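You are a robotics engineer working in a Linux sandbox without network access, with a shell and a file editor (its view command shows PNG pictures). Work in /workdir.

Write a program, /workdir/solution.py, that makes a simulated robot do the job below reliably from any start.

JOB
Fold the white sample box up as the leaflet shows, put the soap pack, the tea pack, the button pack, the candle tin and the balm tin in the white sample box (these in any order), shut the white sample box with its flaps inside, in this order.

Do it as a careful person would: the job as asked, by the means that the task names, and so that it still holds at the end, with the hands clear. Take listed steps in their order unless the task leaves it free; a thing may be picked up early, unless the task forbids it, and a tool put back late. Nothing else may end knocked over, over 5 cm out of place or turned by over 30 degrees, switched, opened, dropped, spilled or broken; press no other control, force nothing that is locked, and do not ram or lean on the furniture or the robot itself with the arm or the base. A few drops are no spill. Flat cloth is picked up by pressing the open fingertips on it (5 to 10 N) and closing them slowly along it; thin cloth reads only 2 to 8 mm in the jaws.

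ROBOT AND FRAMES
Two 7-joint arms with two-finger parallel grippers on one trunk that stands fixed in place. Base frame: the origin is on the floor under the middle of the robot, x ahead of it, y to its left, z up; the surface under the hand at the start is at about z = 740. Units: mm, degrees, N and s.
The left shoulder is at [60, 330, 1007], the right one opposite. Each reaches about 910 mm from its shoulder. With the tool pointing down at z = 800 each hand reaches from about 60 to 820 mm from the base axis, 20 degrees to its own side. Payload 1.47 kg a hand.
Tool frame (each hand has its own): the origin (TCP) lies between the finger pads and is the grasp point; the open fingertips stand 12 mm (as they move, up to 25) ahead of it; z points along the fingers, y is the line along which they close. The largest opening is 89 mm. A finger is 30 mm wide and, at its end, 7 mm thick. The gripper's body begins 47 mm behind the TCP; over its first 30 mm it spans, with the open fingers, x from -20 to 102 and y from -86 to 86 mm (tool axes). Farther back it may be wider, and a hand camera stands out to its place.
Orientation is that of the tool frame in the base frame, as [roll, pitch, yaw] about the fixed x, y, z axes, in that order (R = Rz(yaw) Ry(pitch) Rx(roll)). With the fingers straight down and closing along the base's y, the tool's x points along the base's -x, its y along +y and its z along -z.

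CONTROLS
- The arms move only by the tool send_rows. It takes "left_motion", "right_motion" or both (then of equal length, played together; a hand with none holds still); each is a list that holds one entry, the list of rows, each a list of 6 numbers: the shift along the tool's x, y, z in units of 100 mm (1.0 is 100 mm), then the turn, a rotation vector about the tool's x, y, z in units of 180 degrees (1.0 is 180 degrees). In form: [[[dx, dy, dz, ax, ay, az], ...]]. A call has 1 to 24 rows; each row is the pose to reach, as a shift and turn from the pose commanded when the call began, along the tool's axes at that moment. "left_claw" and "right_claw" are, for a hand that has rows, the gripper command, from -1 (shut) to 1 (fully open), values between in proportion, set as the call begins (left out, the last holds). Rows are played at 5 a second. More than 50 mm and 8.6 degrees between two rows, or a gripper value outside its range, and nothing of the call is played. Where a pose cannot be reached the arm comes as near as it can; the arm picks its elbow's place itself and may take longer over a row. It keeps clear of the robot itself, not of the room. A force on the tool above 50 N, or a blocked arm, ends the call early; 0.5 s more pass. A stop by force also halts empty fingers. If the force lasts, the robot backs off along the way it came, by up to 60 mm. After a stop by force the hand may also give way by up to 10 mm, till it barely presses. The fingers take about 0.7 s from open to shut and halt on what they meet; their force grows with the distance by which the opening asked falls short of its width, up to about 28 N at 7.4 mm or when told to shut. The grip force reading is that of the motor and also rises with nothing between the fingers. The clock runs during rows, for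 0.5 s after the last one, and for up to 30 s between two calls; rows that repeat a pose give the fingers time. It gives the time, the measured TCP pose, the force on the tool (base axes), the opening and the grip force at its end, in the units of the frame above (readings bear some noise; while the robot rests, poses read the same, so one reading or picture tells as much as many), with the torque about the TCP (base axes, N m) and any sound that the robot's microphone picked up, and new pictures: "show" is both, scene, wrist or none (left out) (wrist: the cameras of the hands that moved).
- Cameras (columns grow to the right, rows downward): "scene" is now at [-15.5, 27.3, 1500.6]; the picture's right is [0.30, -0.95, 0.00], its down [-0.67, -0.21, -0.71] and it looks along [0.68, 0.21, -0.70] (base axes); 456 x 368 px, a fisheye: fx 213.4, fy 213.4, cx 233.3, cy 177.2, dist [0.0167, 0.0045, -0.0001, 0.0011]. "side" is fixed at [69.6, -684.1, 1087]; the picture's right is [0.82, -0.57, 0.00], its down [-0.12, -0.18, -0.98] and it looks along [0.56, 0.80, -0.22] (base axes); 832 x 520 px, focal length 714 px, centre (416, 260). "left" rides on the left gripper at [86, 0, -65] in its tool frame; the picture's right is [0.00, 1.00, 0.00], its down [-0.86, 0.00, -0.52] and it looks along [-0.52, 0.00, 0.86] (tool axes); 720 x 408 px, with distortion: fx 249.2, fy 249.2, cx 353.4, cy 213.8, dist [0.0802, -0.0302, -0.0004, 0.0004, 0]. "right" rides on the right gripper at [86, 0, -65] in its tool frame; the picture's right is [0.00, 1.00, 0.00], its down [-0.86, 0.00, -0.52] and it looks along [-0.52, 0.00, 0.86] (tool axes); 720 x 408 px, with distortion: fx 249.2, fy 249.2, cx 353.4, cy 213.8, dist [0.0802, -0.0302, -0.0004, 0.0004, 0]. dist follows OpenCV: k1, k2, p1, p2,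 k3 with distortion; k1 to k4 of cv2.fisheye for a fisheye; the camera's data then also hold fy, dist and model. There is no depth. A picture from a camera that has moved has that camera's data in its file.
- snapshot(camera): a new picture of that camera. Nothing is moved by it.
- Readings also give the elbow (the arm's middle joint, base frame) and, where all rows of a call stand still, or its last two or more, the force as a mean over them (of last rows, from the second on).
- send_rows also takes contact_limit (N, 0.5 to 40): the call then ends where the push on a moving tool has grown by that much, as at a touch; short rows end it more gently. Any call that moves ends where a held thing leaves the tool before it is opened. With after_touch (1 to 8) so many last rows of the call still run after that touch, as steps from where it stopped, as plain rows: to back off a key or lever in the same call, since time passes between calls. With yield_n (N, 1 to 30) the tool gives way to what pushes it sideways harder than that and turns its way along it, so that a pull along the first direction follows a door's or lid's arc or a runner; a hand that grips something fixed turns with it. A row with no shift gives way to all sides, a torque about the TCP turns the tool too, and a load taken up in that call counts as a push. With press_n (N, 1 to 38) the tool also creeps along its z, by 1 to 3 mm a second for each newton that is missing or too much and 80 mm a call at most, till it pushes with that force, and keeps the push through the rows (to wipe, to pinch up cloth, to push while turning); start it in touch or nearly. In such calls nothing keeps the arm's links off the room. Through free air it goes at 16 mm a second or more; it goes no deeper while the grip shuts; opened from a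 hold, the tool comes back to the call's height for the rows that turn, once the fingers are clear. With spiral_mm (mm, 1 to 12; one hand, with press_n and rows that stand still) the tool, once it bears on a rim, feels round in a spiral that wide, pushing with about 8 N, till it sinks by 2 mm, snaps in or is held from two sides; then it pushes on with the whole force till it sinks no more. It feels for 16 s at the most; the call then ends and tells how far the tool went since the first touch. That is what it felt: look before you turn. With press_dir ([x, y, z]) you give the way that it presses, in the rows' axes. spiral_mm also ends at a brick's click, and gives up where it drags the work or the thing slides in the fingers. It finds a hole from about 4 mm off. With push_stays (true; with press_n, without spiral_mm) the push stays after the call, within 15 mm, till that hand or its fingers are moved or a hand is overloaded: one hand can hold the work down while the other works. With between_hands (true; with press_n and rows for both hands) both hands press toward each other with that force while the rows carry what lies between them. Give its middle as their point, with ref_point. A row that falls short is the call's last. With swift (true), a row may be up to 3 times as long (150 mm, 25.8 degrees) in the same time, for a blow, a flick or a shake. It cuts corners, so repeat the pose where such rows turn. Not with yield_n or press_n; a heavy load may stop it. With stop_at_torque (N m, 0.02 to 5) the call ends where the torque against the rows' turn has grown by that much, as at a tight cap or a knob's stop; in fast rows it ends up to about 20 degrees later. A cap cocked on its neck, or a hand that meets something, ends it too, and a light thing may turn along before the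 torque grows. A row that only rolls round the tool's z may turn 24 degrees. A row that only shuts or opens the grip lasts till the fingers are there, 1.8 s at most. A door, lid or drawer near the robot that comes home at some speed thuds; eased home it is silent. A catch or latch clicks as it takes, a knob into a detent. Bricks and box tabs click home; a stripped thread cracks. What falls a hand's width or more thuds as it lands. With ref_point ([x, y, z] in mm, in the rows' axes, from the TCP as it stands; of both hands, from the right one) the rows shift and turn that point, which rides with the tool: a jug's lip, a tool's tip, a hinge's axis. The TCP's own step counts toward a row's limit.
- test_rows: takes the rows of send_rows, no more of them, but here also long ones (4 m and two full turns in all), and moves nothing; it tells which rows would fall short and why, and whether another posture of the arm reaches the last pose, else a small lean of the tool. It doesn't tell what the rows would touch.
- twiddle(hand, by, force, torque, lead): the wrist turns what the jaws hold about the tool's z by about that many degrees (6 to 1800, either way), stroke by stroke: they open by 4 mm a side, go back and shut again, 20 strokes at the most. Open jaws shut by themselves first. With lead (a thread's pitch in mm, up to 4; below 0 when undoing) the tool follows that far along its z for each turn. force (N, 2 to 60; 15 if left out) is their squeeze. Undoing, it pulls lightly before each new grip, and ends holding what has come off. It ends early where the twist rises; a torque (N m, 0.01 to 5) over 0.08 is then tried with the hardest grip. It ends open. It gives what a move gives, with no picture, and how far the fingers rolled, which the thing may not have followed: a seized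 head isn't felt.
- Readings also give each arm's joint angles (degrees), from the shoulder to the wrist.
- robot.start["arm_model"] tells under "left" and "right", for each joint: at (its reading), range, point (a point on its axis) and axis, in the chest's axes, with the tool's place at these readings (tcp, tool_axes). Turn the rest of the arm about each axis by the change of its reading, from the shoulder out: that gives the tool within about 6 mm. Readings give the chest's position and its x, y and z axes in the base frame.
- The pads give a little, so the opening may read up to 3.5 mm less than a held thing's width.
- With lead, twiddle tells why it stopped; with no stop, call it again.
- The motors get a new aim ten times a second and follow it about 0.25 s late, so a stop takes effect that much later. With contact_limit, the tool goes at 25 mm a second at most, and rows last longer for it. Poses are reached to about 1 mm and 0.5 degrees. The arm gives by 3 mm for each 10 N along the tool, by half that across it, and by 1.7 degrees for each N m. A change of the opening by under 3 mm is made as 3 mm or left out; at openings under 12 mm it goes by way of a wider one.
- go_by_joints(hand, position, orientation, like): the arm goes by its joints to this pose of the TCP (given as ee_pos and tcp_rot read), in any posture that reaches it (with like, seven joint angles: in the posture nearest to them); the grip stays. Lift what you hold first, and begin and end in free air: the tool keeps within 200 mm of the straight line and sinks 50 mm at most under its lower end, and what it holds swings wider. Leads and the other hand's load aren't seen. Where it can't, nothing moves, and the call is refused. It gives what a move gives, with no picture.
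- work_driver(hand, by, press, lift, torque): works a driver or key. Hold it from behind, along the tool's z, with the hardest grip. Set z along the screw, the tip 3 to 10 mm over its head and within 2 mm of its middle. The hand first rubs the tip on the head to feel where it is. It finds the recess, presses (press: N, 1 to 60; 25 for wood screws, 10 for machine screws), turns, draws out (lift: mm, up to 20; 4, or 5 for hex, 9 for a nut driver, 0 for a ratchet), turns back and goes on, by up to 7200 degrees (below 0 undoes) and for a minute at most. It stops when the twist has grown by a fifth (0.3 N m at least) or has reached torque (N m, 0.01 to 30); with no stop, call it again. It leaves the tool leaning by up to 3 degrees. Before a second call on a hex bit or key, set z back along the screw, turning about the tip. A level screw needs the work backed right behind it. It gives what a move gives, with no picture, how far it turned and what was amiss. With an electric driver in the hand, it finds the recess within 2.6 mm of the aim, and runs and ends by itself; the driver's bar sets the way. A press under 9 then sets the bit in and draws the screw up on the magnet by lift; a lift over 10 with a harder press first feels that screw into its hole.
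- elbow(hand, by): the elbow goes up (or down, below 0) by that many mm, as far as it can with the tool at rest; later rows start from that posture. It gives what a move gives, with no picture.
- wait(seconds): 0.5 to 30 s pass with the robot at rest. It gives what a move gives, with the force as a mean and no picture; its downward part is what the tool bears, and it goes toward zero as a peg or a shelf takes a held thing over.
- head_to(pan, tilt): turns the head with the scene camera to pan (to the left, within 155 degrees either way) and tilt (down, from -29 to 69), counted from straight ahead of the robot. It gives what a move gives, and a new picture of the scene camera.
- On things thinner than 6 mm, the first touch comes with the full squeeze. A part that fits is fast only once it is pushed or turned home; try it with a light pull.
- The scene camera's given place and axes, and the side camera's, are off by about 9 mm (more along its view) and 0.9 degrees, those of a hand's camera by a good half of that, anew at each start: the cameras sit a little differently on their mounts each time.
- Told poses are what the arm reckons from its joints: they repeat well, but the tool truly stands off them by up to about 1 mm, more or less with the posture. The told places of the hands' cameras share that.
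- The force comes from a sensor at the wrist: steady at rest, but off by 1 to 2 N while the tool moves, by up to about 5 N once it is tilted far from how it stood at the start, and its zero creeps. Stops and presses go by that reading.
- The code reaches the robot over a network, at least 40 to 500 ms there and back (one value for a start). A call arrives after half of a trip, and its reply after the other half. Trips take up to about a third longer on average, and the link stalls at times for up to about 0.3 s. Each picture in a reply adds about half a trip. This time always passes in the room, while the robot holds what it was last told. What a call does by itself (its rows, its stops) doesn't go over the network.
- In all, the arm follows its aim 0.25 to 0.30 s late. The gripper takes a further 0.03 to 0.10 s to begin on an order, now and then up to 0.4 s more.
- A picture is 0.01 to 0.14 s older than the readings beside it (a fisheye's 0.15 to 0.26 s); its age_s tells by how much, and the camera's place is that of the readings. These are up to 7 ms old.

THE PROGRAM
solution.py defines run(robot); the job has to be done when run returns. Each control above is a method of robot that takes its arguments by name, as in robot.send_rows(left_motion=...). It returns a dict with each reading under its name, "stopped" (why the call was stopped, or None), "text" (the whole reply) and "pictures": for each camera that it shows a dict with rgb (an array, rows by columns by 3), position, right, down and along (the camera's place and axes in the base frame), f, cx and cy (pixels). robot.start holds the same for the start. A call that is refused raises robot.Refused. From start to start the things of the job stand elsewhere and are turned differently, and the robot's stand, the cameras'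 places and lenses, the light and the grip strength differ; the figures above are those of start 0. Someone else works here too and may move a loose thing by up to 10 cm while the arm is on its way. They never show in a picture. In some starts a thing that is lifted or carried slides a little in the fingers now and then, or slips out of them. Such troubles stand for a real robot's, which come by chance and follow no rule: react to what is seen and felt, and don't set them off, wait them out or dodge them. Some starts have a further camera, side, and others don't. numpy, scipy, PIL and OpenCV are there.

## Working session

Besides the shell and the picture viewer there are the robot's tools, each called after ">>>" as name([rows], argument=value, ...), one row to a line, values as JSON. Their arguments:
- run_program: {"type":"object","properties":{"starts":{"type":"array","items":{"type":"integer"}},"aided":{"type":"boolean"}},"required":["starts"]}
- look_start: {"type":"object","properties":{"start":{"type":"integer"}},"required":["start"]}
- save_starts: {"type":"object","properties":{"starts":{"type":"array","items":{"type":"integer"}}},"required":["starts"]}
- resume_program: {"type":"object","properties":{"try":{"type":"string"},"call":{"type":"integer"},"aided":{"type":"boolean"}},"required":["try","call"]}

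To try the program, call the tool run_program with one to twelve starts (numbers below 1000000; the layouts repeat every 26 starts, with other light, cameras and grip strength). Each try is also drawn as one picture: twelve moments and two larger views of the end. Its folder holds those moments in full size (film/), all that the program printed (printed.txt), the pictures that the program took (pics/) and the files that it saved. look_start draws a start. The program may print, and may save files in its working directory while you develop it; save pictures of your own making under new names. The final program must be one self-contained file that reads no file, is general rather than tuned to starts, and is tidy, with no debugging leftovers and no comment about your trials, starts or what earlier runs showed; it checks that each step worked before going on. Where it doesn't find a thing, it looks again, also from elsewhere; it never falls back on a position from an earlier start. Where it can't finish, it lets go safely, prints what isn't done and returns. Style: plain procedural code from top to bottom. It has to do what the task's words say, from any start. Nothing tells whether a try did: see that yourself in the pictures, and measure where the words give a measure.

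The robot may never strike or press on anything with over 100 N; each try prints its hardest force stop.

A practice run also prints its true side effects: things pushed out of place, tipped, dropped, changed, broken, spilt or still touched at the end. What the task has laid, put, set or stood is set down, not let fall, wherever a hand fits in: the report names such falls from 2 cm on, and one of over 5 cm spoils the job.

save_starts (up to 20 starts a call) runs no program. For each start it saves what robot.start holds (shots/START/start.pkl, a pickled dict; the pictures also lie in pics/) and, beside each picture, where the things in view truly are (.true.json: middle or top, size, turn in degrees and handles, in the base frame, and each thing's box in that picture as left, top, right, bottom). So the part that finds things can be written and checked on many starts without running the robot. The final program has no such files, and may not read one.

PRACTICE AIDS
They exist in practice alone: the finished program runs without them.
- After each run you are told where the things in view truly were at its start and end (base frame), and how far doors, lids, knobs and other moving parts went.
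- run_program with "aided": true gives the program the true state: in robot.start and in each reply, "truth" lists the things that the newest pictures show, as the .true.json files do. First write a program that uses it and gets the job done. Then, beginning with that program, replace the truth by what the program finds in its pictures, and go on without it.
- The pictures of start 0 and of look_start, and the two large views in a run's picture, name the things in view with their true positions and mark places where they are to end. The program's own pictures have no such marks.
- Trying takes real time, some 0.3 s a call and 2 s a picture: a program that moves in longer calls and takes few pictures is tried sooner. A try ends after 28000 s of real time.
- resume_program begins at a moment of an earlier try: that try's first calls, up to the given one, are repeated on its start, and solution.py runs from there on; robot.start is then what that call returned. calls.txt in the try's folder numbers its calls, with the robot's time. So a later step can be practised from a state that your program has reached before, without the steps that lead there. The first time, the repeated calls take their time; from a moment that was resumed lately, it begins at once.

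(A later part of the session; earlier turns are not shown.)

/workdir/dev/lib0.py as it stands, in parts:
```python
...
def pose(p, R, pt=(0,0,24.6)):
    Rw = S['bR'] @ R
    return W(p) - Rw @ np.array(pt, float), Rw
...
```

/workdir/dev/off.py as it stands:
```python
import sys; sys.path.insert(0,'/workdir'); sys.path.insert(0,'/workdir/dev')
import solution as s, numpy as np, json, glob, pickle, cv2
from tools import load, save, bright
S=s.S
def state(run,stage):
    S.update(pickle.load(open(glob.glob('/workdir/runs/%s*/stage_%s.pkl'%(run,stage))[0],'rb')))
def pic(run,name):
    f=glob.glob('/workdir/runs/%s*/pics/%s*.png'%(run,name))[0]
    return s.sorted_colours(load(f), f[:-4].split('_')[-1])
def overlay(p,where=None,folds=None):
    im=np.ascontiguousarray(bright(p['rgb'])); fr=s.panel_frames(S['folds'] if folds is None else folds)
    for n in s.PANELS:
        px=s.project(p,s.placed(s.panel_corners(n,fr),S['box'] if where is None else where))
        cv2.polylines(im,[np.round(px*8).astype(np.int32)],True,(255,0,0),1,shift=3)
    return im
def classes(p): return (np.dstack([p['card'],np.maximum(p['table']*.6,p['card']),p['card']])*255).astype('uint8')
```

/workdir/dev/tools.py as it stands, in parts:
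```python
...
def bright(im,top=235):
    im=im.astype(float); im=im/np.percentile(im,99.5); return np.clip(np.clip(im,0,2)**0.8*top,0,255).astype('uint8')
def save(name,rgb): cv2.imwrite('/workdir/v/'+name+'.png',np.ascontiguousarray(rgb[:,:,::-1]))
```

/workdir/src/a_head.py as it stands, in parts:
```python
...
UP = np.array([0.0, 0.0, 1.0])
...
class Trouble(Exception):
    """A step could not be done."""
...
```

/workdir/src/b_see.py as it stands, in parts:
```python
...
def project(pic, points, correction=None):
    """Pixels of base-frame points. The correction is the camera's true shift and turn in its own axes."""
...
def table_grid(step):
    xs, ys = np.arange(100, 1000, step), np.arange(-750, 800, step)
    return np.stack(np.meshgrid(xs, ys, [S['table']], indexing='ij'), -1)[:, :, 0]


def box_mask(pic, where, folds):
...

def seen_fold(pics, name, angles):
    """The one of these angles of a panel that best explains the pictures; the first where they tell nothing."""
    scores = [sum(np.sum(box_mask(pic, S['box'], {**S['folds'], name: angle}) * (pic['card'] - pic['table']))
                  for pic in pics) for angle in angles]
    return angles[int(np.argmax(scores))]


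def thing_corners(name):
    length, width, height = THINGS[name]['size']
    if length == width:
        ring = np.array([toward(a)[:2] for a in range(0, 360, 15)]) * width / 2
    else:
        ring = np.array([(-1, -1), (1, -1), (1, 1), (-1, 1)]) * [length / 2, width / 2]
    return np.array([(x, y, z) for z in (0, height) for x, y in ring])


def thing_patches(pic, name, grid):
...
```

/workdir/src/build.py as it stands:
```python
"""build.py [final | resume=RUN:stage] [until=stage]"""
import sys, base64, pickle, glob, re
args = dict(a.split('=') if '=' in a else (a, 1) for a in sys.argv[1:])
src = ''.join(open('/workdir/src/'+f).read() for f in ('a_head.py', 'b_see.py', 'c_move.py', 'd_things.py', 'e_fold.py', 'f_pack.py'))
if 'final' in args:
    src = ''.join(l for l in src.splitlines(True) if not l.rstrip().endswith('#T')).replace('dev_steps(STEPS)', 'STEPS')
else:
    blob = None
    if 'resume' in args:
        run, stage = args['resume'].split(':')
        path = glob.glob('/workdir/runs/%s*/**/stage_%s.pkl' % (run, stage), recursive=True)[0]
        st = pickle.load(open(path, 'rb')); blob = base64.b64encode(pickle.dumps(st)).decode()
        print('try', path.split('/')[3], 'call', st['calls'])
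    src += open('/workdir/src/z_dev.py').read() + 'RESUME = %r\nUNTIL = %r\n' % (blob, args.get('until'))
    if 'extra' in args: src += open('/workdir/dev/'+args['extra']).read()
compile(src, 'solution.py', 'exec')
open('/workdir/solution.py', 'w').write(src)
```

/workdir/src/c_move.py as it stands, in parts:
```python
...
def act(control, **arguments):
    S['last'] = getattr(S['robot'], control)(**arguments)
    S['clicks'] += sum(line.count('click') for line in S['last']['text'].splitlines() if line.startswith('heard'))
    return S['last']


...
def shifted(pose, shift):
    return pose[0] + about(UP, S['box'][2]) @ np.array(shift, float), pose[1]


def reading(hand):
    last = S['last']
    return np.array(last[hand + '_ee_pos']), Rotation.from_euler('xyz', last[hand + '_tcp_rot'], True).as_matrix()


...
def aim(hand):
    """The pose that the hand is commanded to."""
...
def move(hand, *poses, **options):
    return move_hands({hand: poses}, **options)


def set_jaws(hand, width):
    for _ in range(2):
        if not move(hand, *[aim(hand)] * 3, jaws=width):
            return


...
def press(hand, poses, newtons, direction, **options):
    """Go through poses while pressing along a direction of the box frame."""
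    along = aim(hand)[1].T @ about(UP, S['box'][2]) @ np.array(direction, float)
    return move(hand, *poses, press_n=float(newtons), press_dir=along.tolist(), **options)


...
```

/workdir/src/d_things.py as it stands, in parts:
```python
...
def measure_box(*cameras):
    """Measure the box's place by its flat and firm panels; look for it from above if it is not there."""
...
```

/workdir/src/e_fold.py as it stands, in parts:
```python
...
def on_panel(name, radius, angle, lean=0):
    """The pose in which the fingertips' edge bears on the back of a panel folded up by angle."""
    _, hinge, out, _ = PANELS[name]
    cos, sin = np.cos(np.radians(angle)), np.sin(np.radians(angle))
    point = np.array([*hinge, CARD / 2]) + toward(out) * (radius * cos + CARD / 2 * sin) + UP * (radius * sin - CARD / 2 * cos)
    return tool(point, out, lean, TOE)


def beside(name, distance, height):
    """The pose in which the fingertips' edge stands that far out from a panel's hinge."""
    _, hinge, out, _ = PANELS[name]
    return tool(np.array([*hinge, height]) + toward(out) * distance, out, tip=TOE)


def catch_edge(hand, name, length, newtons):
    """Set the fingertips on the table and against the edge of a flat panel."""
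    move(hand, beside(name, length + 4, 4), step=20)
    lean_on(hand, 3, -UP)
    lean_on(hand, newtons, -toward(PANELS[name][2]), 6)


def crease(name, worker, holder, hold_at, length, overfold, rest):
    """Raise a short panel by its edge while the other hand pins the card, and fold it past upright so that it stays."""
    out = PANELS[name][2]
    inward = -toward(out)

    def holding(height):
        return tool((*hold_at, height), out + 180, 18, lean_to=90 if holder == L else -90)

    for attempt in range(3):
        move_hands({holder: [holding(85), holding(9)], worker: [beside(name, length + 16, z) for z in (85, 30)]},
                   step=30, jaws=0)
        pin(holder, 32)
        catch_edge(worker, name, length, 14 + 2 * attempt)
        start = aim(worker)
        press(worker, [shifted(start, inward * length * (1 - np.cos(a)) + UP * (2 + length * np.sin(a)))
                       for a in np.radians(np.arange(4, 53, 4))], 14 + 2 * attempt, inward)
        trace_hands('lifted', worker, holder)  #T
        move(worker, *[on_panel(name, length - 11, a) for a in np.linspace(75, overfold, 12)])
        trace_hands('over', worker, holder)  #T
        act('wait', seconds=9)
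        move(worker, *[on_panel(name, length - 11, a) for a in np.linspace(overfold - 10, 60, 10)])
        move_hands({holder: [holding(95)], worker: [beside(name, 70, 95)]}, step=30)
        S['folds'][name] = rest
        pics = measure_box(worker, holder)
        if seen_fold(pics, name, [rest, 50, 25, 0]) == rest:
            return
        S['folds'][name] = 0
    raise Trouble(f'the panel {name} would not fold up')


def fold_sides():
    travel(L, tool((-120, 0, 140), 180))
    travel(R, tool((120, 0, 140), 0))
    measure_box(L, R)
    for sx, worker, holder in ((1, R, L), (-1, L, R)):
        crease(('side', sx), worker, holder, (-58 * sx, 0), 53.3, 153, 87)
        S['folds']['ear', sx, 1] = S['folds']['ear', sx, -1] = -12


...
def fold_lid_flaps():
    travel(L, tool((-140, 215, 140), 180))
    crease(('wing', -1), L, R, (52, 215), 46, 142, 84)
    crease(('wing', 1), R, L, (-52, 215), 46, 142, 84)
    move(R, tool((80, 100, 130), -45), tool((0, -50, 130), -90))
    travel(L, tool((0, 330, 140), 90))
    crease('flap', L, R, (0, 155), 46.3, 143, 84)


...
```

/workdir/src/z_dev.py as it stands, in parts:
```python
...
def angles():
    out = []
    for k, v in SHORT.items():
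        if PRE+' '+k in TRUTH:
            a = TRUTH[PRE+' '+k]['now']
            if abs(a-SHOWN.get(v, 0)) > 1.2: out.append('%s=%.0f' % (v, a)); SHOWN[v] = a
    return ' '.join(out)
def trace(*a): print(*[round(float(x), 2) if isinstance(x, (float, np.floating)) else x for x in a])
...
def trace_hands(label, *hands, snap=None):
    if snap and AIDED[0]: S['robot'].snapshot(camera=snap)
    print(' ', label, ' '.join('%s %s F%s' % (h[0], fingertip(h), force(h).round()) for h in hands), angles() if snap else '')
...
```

```bash
cd /workdir; cat > dev/t7.py <<'E'
from off import *
state('040','fold_sides'); S['box']=np.array([460.2,60.3,-1.3])
S['folds']={('side',1):87,('side',-1):87,('ear',1,1):-12,('ear',1,-1):-12}
ps=[pic('040','212'),pic('040','214')]
for a in (87,50,25,0): print(a,[np.sum(s.box_mask(p,S['box'],{**S['folds'],('side',-1):a})*(p['card']-p['table'])) for p in ps])
save('m',np.vstack([np.hstack([overlay(p),classes(p)]) for p in ps]))
E
cd dev; python3 t7.py
```

```text
87 [np.float32(45038.0), np.float32(88293.0)]
50 [np.float32(45024.0), np.float32(88601.0)]
25 [np.float32(38357.0), np.float32(87738.0)]
0 [np.float32(33240.0), np.float32(85375.0)]
```

View /workdir/v/m.png

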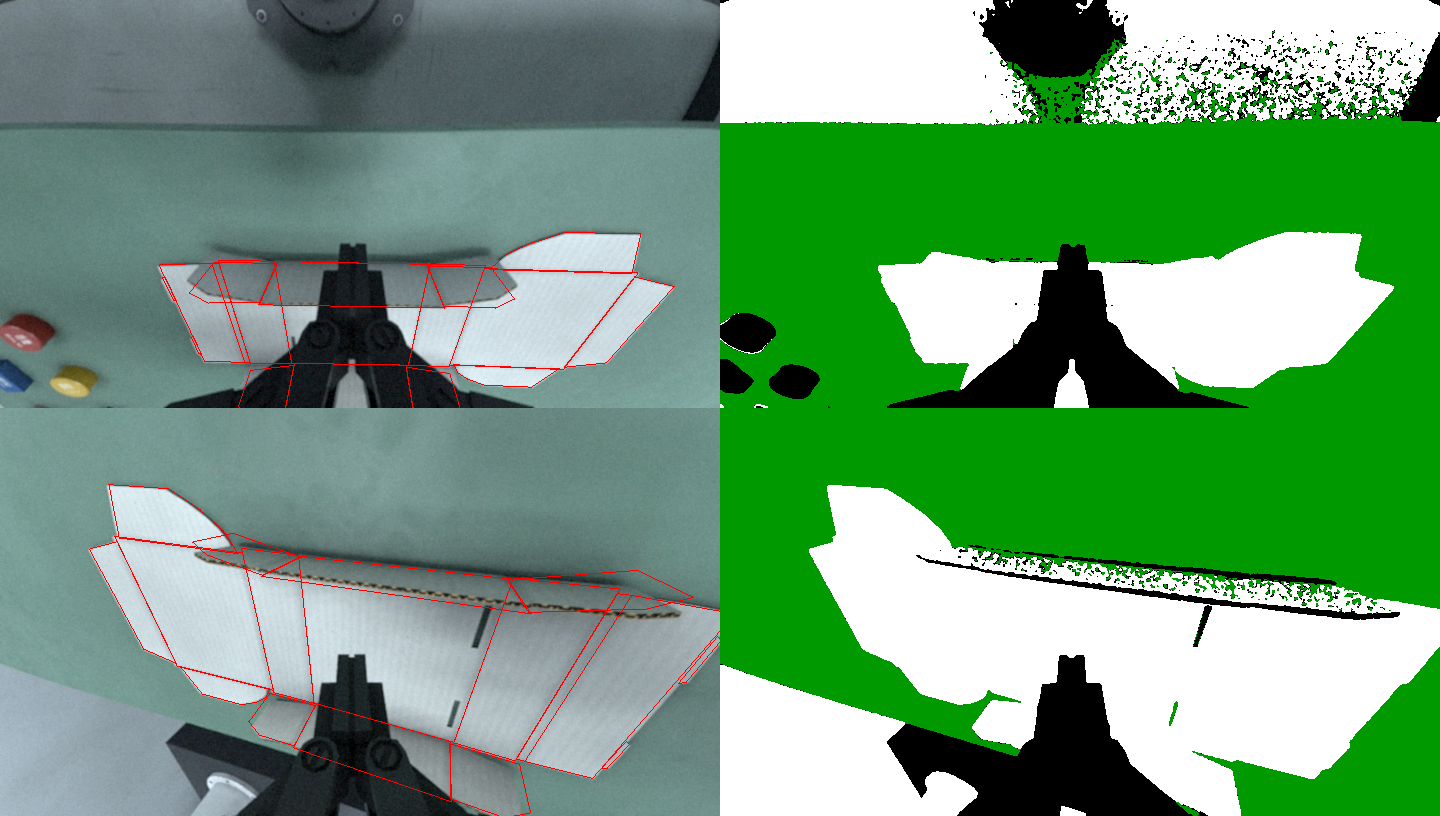

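```bash
cd /workdir/src; python3 - <<'E'
s=open('b_see.py').read()
old=s[s.index("def seen_fold"):s.index("def thing_corners")]
new='''def seen_fold(pics, name, angles):
    """The one of these angles of a panel that best explains the pictures; the first where they tell nothing."""
    scores = np.zeros(len(angles))
    scores[0] = 150
    ground = table_grid(10)
    ground = ground[(ground[..., 0] > S['near'] + 15) & (ground[..., 0] < 700) & (np.abs(ground[..., 1]) < 480)]
    for pic in pics:
        ahead = ground[(ground - pic['position']) @ pic['along'] > 0.55 * np.linalg.norm(ground - pic['position'], axis=1)]
        on_table = cv2.fillConvexPoly(np.zeros_like(pic['card']), cv2.convexHull(np.int32(project(pic, ahead))), 1)
        evidence = pic['card'] * on_table - pic['table'] * (pic['card'] == 0)
        scores += [np.sum(box_mask(pic, S['box'], {**S['folds'], name: angle}) * evidence) for angle in angles]
    trace('  seen', name, scores - scores.max())  #T
    return angles[int(np.argmax(scores))]


'''
s=s.replace(old,new); open('b_see.py','w').write(s)
s=open('c_move.py').read()
s=s.replace('''def set_jaws(''','''def make_good(hand, pose):
    """Make up for what the arm has yielded on its way to a pose."""
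    position, turn = aim(hand)
    move(hand, (position + np.clip(pose[0] - reading(hand)[0], -10, 10), turn), step=4)


def set_jaws(''')
open('c_move.py','w').write(s)
s=open('e_fold.py').read()
old=s[s.index("        catch_edge(worker, name, length, 14"):s.index("        act('wait', seconds=9)")]
new='''        if S['folds'].get(name, 0) > 20:
            move(worker, beside(name, length + 4, 12))
        else:
            catch_edge(worker, name, length, 14 + 2 * attempt)
            start = aim(worker)
            press(worker, [shifted(start, inward * length * (1 - np.cos(a)) + UP * (2 + length * np.sin(a)))
                           for a in np.radians(np.arange(4, 53, 4))], 14 + 2 * attempt, inward)
        trace_hands('lifted', worker, holder)  #T
        move(worker, *[on_panel(name, length - 11, a) for a in np.linspace(75, overfold, 12)])
        make_good(worker, on_panel(name, length - 11, overfold))
        trace_hands('over', worker, holder, snap=holder)  #T
'''
s=s.replace(old,new)
old=s[s.index("        S['folds'][name] = rest\n"):s.index("    raise Trouble(f'the panel")]
new='''        S['folds'][name] = rest
        S['folds'][name] = seen_fold(measure_box(worker, holder), name, [rest, 30, 0])
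        if S['folds'][name] == rest:
            return
'''
s=s.replace(old,new).replace("53.3, 153, 87","53.3, 148, 87").replace("46, 142, 84","46, 140, 84").replace("46.3, 143, 84","46.3, 140, 84")
open('e_fold.py','w').write(s)
E
python3 build.py resume=037:fold_sides; cd ../dev;  cat > t7.py <<'E'
from off import *
state('040','fold_sides'); S['box']=np.array([460.2,60.3,-1.3])
S['folds']={('side',1):87,('side',-1):87,('ear',1,1):-12,('ear',1,-1):-12}
print(s.seen_fold([pic('040','212'),pic('040','214')],('side',-1),[87,30,0]))
S['box']=np.array([464.,62.5,-0.6]); S['folds']={('side',1):87}
print(s.seen_fold([pic('040','198'),pic('040','199')],('side',1),[87,30,0]))
print(s.seen_fold([pic('040','198'),pic('040','199')],('side',-1),[87,30,0]))
E
python3 t7.py
```

```text
try 037_start2 call 141
  seen ('side', -1) [     0.  -5506. -14866.]
87
  seen ('side', 1) [     0.  -6025. -15693.]
87
  seen ('side', -1) [-38798.  -8012.      0.]
0
```

>>> resume_program(try="037_start2", call=141, aided=true)

```text
start 2: the program ran to its end; ended at 640 s after 153 calls; force stops 3, the hardest at 62 N; side effects: none; picture: runs/041_start2/film.png
truly, at the start (base frame, mm): white sample box middle [526.0, 308.0, 741.0], turned 76.0 degrees; soap pack middle [533.0, 99.0, 749.0], turned 114.0 degrees; white sample box inside top [524.0, 308.0, 743.0], turned 76.0 degrees; tea pack middle [625.0, -1.0, 749.0], turned -108.0 degrees; button pack middle [730.0, 57.0, 748.0], turned 46.0 degrees; candle tin middle [731.0, -41.0, 749.0], turned 116.0 degrees; balm tin middle [840.0, -19.0, 749.0], turned 24.0 degrees; white sample box left back ear middle [400.0, 222.0, 741.0], turned to 0.0 degrees (shut 90.0, open 0.0); cap rail middle [644.0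, -705.0, 749.0], turned -179.0 degrees; white sample box left side middle [499.0, 198.0, 741.0], turned to -0.0 degrees (shut 90.0, open 0.0); white sample box left lid wing middle [303.0, 257.0, 741.0], turned to 0.0 degrees (shut 90.0, open 0.0); white sample box back wall middle [425.0, 332.0, 741.0], turned to -0.0 degrees (shut 90.0, open 0.0); white sample box lid middle [330.0, 355.0, 741.0], turned to -0.0 degrees (shut 90.0, open 0.0); cap rail middle [644.0, -767.0, 749.0], turned -180.0 degrees; long strip middle [644.0, -833.0, 779.0], turned -180.0 degrees; white sample box left front ear middle [599.0, 174.0, 741.0], turned to -0.0 degrees (shut 90.0, open 0.0)
truly, at the end (base frame, mm): white sample box middle [429.0, 115.0, 741.0], turned -1.0 degrees; soap pack middle [689.0, -403.0, 749.0], turned 66.0 degrees; white sample box inside top [429.0, 116.0, 743.0], turned -1.0 degrees; tea pack middle [689.0, -301.0, 749.0], turned -136.0 degrees; button pack middle [566.0, -400.0, 748.0], turned 8.0 degrees; candle tin middle [567.0, -300.0, 749.0], turned 96.0 degrees; balm tin middle [468.0, -300.0, 749.0], turned 10.0 degrees; white sample box inner wall middle [426.0, -20.0, 791.0], turned to 10.3 degrees (shut 90.0, open 0.0); white sample box wall top middle [426.0, -13.0, 762.0], turned to 49.2 degrees (shut 90.0, open 0.0); white sample box right front ear middle [487.0, 39.0, 770.0], turned to 86.9 degrees (shut 90.0, open 0.0); white sample box front wall middle [427.0, 13.0, 750.0], turned to 18.8 degrees (shut 90.0, open 0.0); white sample box left front ear middle [370.0, 42.0, 768.0], turned to 88.6 degrees (shut 90.0, open 0.0); white sample box right back ear middle [490.0, 187.0, 770.0], turned to 89.3 degrees (shut 90.0, open 0.0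); white sample box back wall middle [431.0, 218.0, 741.0], turned to 0.0 degrees (shut 90.0, open 0.0); white sample box right side middle [517.0, 113.0, 768.0], turned to 86.0 degrees (shut 90.0, open 0.0); white sample box lid middle [434.0, 316.0, 741.0], turned to 0.0 degrees (shut 90.0, open 0.0)
truly, parts that move: white sample box left back ear turns from 90 (shut) to 0 (open) degrees: 0 at the start, -40.6 to 154.1 on the way, 89.8 at the end; white sample box left side turns from 90 (shut) to 0 (open) degrees: -0 at the start, -0 to 149.8 on the way, 89.2 at the end; white sample box left lid wing turns from 90 (shut) to 0 (open) degrees: 0 at the start, 0 to 0 on the way, 0 at the end; white sample box back wall turns from 90 (shut) to 0 (open) degrees: -0 at the start, -0.6 to 1.5 on the way, 0 at the end; white sample box lid turns from 90 (shut) to 0 (open) degrees: -0 at the start, -0.2 to 4.3 on the way, 0 at the end; white sample box left front ear turns from 90 (shut) to 0 (open) degrees: -0 at the start, -40.6 to 152.1 on the way, 88.6 at the end; white sample box lid flap turns from 90 (shut) to 0 (open) degrees: 0 at the start, 0 to 0 on the way, 0 at the end; white sample box right lid wing turns from 90 (shut) to 0 (open) degrees: 0 at the start, 0 to 0.4 on the way, 0.4 at the end
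oll r [   0.3 -134.5   76.1] F[-1. -1.  0.] l [-0.2 32.1  7.8] F[-0.  2. 29.] 
  roll r [ -0.2 -96.   76.7] F[-0. -2.  1.] l [-0.2 32.1  7.8] F[-1.  2. 29.] 
  roll r [  0.3 -72.1  65.5] F[-1. -2.  2.] l [-0.2 32.1  7.8] F[-0.  2. 29.] 
  roll r [  0.5 -62.4  56.2] F[-0. -0.  4.] l [-0.2 32.1  7.8] F[-0.  2. 29.] LS=83 LF=99 RF=99 FW=91 WT=59 IW=19
  roll r [  0.2 -61.6  45. ] F[-1. -1.  7.] l [-0.2 32.1  7.8] F[-0.  2. 29.] 
  roll r [  1.1 -60.6  33.1] F[-2. -0.  8.] l [-0.2 32.   7.8] F[-0.  2. 29.] LS=87 LF=92 RF=92 FW=87 WT=76 IW=22
  draw r [  1.4 -66.5  27.1] F[-2. -6. 12.] l [-0.2 32.   7.8] F[-0.  2. 29.] LS=89 LF=90 FW=90 WT=72 IW=13
  draw r [  1.5 -68.6  26.8] F[-2. -2. 10.] l [-0.2 32.   7.8] F[-0.  2. 29.] RF=90 FW=88 WT=75
  pinched 33.6 r [  2.1 -72.   18.3] F[-2. -2. 15.] RS=88 FW=85 WT=86 IW=18
miss @262 right 10.0 0.6 [ 30.  23.   9. 120.  -6.  36.  44.] ["right joints allow a turn about the tool's z of: [170.0, -250.0]", 'stops so far: 3, the hardest at 62 N']
miss @263 right 9.8 0.5 [ 29.  17.  10. 119.  -4.  43.  43.] ["right joints allow a turn about the tool's z of: [140.0, -250.0]", 'stops so far: 3, the hardest at 62 N']
  top r [ -0.2 -72.6  50.5] F[-1. -1. -0.] 
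  pressed 0 r [ -9.2 -78.8  19.1] F[ 0. -2. 13.] RF=102 FW=88 WT=82
miss @269 right 14.8 0.2 [ 30.  14.  10. 123.  -4.  43.  44.] ["right joints allow a turn about the tool's z of: [140.0, -250.0]", 'stops so far: 3, the hardest at 62 N']
  pinched 19.9 r [  2.2 -72.   18.3] F[-4. -5. 15.] RS=86 RF=87 FW=31 WT=63 IW=10
miss @274 right 7.3 0.9 [ 30.  23.   9. 120.  -5.  36.  44.] ["right joints allow a turn about the tool's z of: [170.0, -250.0]", 'stops so far: 3, the hardest at 62 N']
miss @275 right 7.3 0.8 [ 29.  18.  10. 119.  -4.  44.  44.] ["right joints allow a turn about the tool's z of: [140.0, -250.0]", 'stops so far: 3, the hardest at 62 N']
  top r [  0.8 -73.6  65.3] F[-2. -1.  1.] 
  pressed 0 r [-10.  -81.   32.1] F[ 0. -0.  7.] LF=89 FW=0 WT=73 IW=16
miss @281 right 13.9 0.1 [ 29.  14.  10. 123.  -4.  44.  43.] ["right joints allow a turn about the tool's z of: [140.0, -250.0]", 'stops so far: 3, the hardest at 62 N']
  pinched 7.6 r [  1.1 -72.6  12.7] F[-2. -2.  6.] FW=13 WT=78 IW=8
miss @286 right 3.0 0.2 [ 30.  24.   9. 120.  -6.  36.  44.] 
miss @287 right 3.0 0.1 [ 29.  17.  10. 119.  -4.  44.  43.] 
  top r [  0.2 -73.   55.3] F[-1. -1.  1.] 
  pressed 0 r [  0.  -73.3  52.5] F[-1. -3. 30.] FW=-0 WT=69 IW=19
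Not done: the inner wall would not lock
```

```bash
cd /workdir; head -c 7500 runs/041_start2/printed.txt | cut -c1-260
```

```text
== fold_sides @141 t=284 cpu 1
box [468.7  61.4   0.1] 1.00 err [-0.3 -0.6  0.1]  @147
  lifted r [127.3  -1.6  44.8] F[ 6. -2.  3.] l [-59.6  -1.3   3.1] F[-2.  1. 34.] 
  over r [68.4 -0.4 28. ] F[ 2. -3. 11.] l [-59.6  -1.3   3.1] F[-2.  1. 33.] RS=142 RF=-16 RB=-16
box [463.8  62.4  -0.7] 0.96 err [-0.2 -0.6  0.3] RS=86 RF=-9 RB=-9 @162
  seen ('side', 1) [     0.  -5312. -14956.]
  lifted l [-133.9    0.6   42.6] F[-7.  2.  3.] r [59.1  0.1  2.8] F[ 2. -1. 29.] 
  over l [-66.    0.4  25.4] F[-9.  3. 12.] r [59.2  0.2  2.8] F[ 3. -1. 29.] LS=148 LF=-30 LB=-30
box [459.7  60.1  -1.4] 0.95 err [-0.3 -0.9 -0.4] LS=89 LF=-20 LB=-20 @177
  seen ('side', -1) [     0.  -4129. -13381.]
== fold_ears @177 t=371 cpu 2
  ear l [-55.5  45.1  15. ] F[1. 0. 1.] r [ 51.2 -35.6   2.3] F[ 1. -1. 19.] 
box [458.7  59.6  -1.9] 0.98 err [-0.3 -0.4  0.1] LS=81 LB=91 @191
  seen ('ear', -1, 1) [    0.  -359.  -676. -1923.]
  ear l [57.  44.6 16.2] F[-0.  0.  1.] r [-50.1 -34.2   2.4] F[-2. -2. 22.] 
box [456.9  59.4  -1.6] 0.93 err [-0.1 -0.6  0.4] RS=79 RB=90 @202
  seen ('ear', 1, 1) [    0.  -279.  -586. -1756.]
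  ear r [ 57.1 -45.6  16.1] F[-1. -1. -0.] l [-50.   34.3   2.7] F[-0.  1. 21.] 
box [456.7  60.   -1.6] 0.91 err [ 0.7 -1.   0.4] RS=78 RF=88 @213
  seen ('ear', 1, -1) [    0.  -699.  -687. -1912.]
  ear r [-56.5 -45.7  15.8] F[-0. -1. -0.] l [50.4 34.8  2.8] F[-2.  1. 22.] 
box [455.3  60.4  -1.6] 1.00 err [ 0.3 -0.6  0.4] LS=83 LF=89 @224
  seen ('ear', -1, -1) [    0.  -976.  -887. -2222.]
== square_sides @224 t=499 cpu 3
STOP @225 stopped in row 5 (left hand): the force on the tool passed its limit at 61 N (the readings are from after the 
  square l [-7.2 40.8 94.1] F[ 1.  1. -0.] r [-13.5 -50.3  94.5] F[-1. -4.  0.] 
STOP @226 stopped in row 9 (left hand): the force on the tool passed its limit at 60 N (the readings are from after the 
  square l [-14.8  47.8  73.5] F[2. 1. 1.] r [-13.3 -36.6  73.2] F[-1.  1. -0.] 
STOP @227 stopped in row 3 (left hand): the force on the tool passed its limit at 62 N (the readings are from after the 
  square l [-14.1  60.   62. ] F[ 2.  6. -1.] r [ -6.2 -26.8  61.2] F[-0. -2. -1.] 
miss @228 left 3.0 2.0 [ 14.   1.   9. 136.  -2.  42. 111.] 
miss @228 right 4.1 1.9 [ 32.   2.  -6. 132.   0.  47. 118.] 
box [455.8  61.3  -1.5] 1.00 err [0.8 0.3 0.5]  @230
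== fold_front @230 t=508 cpu 3
  scoop r [   0.5 -184.    14.9] F[-1. -5.  0.] l [-0.4 32.1  7.8] F[-1.  2. 29.] 
  up r [ -0.2 -91.8  88.1] F[-0. -2.  0.] l [-0.3 32.1  7.8] F[-1.  2. 29.] FW=84 WT=7 IW=6
  bent r [  0.7 -47.5  61.6] F[-3. -5.  9.] l [-0.3 32.1  7.8] F[-0.  2. 29.] LS=82 LF=114 RF=111 FW=93 WT=56 IW=25
  roll r [   0.3 -134.5   76.1] F[-1. -1.  0.] l [-0.2 32.1  7.8] F[-0.  2. 29.] 
  roll r [ -0.2 -96.   76.7] F[-0. -2.  1.] l [-0.2 32.1  7.8] F[-1.  2. 29.] 
  roll r [  0.3 -72.1  65.5] F[-1. -2.  2.] l [-0.2 32.1  7.8] F[-0.  2. 29.] 
  roll r [  0.5 -62.4  56.2] F[-0. -0.  4.] l [-0.2 32.1  7.8] F[-0.  2. 29.] LS=83 LF=99 RF=99 FW=91 WT=59 IW=19
  roll r [  0.2 -61.6  45. ] F[-1. -1.  7.] l [-0.2 32.1  7.8] F[-0.  2. 29.] 
  roll r [  1.1 -60.6  33.1] F[-2. -0.  8.] l [-0.2 32.   7.8] F[-0.  2. 29.] LS=87 LF=92 RF=92 FW=87 WT=76 IW=22
  draw r [  1.4 -66.5  27.1] F[-2. -6. 12.] l [-0.2 32.   7.8] F[-0.  2. 29.] LS=89 LF=90 FW=90 WT=72 IW=13
  draw r [  1.5 -68.6  26.8] F[-2. -2. 10.] l [-0.2 32.   7.8] F[-0.  2. 29.] RF=90 FW=88 WT=75
  pinched 33.6 r [  2.1 -72.   18.3] F[-2. -2. 15.] RS=88 FW=85 WT=86 IW=18
miss @262 right 10.0 0.6 [ 30.  23.   9. 120.  -6.  36.  44.] ["right joints allow a turn about the tool's z of: [170.0, -250.0]", 'stops so far: 3, the hardest at 62 N']
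miss @263 right 9.8 0.5 [ 29.  17.  10. 119.  -4.  43.  43.] ["right joints allow a turn about the tool's z of: [140.0, -250.0]", 'stops so far: 3, the hardest at 62 N']
  top r [ -0.2 -72.6  50.5] F[-1. -1. -0.] 
  pressed 0 r [ -9.2 -78.8  19.1] F[ 0. -2. 13.] RF=102 FW=88 WT=82
miss @269 right 14.8 0.2 [ 30.  14.  10. 123.  -4.  43.  44.] ["right joints allow a turn about the tool's z of: [140.0, -250.0]", 'stops so far: 3, the hardest at 62 N']
  pinched 19.9 r [  2.2 -72.   18.3] F[-4. -5. 15.] RS=86 RF=87 FW=31 WT=63 IW=10
miss @274 right 7.3 0.9 [ 30.  23.   9. 120.  -5.  36.  44.] ["right joints allow a turn about the tool's z of: [170.0, -250.0]", 'stops so far: 3, the hardest at 62 N']
miss @275 right 7.3 0.8 [ 29.  18.  10. 119.  -4.  44.  44.] ["right joints allow a turn about the tool's z of: [140.0, -250.0]", 'stops so far: 3, the hardest at 62 N']
  top r [  0.8 -73.6  65.3] F[-2. -1.  1.] 
  pressed 0 r [-10.  -81.   32.1] F[ 0. -0.  7.] LF=89 FW=0 WT=73 IW=16
miss @281 right 13.9 0.1 [ 29.  14.  10. 123.  -4.  44.  43.] ["right joints allow a turn about the tool's z of: [140.0, -250.0]", 'stops so far: 3, the hardest at 62 N']
  pinched 7.6 r [  1.1 -72.6  12.7] F[-2. -2.  6.] FW=13 WT=78 IW=8
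miss @286 right 3.0 0.2 [ 30.  24.   9. 120.  -6.  36.  44.] 
miss @287 right 3.0 0.1 [ 29.  17.  10. 119.  -4.  44.  43.] 
  top r [  0.2 -73.   55.3] F[-1. -1.  1.] 
  pressed 0 r [  0.  -73.3  52.5] F[-1. -3. 30.] FW=-0 WT=69 IW=19
Not done: the inner wall would not lock
```

```bash
cd /workdir; ls runs/041_start2/pics | grep png | tr '\n' ' '; grep -l "IW" runs/0[12]*/printed.txt | tr '\n' ' '; ls dev
```

```text
183_left.png 184_right.png 195_left.png 200_right.png 201_left.png 212_right.png 217_left.png 218_right.png 232_left.png 234_right.png 245_left.png 246_right.png 257_right.png 258_left.png 269_right.png 270_left.png 276_left.png 277_right.png 287_right.png 290_right.png 298_right.png 301_right.png 304_right.png 306_right.png 310_right.png 318_right.png 323_right.png 330_right.png 335_right.png 343_right.png runs/010_start16/printed.txt runs/011_start16/printed.txt runs/012_start16/printed.txt runs/013_start16/printed.txt runs/014_start16/printed.txt runs/015_start16/printed.txt runs/018_start4/printed.txt runs/019_start4/printed.txt runs/020_start4/printed.txt runs/021_start4/printed.txt runs/022_start4/printed.txt runs/023_start4/printed.txt runs/024_start4/printed.txt runs/025_start4/printed.txt runs/026_start4/printed.txt runs/027_start4/printed.txt runs/028_start4/printed.txt runs/029_start4/printed.txt e1.py
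fitc.py
kin.py
lib.py
lib0.py
m1.py
m2.py
m3.py
m4.py
off.py
probe.py
st1.py
t1.py
t2.py
t3.py
t4.py
t5.py
t6.py
t7.py
tools.py
```

```bash
cd /workdir/dev; cat > mont.py <<'E'
import sys; sys.path.insert(0,'/workdir/dev')
from tools import *
import glob
run=sys.argv[1]; names=sys.argv[2:]; ims=[]
for n in names:
    f=glob.glob('/workdir/runs/%s*/pics/%s*.png'%(run,n))[0]; im=np.ascontiguousarray(bright(cv2.imread(f)[:,:,::-1]))
    im=cv2.resize(im,(540,306),interpolation=cv2.INTER_AREA); cv2.putText(im,f.split('/')[-1][:-4],(3,14),0,0.5,(255,255,0),1); ims.append(im)
while len(ims)%3 and len(ims)>2: ims.append(ims[0]*0)
save('m',np.vstack([np.hstack(ims[i:i+3]) for i in range(0,len(ims),3)]))
E
python3 mont.py 041 277 287 290 298 301 306; cd ..; for r in 021 022 023 024 025; do echo $r; grep -c IW runs/${r}_start4/printed.txt; done; grep -n "click" runs/02*/printed.txt | cut -c1-120
```

```text
021
1
022
14
023
12
024
8
025
11
runs/028_start4/printed.txt:3:  >> heard: click, click
```

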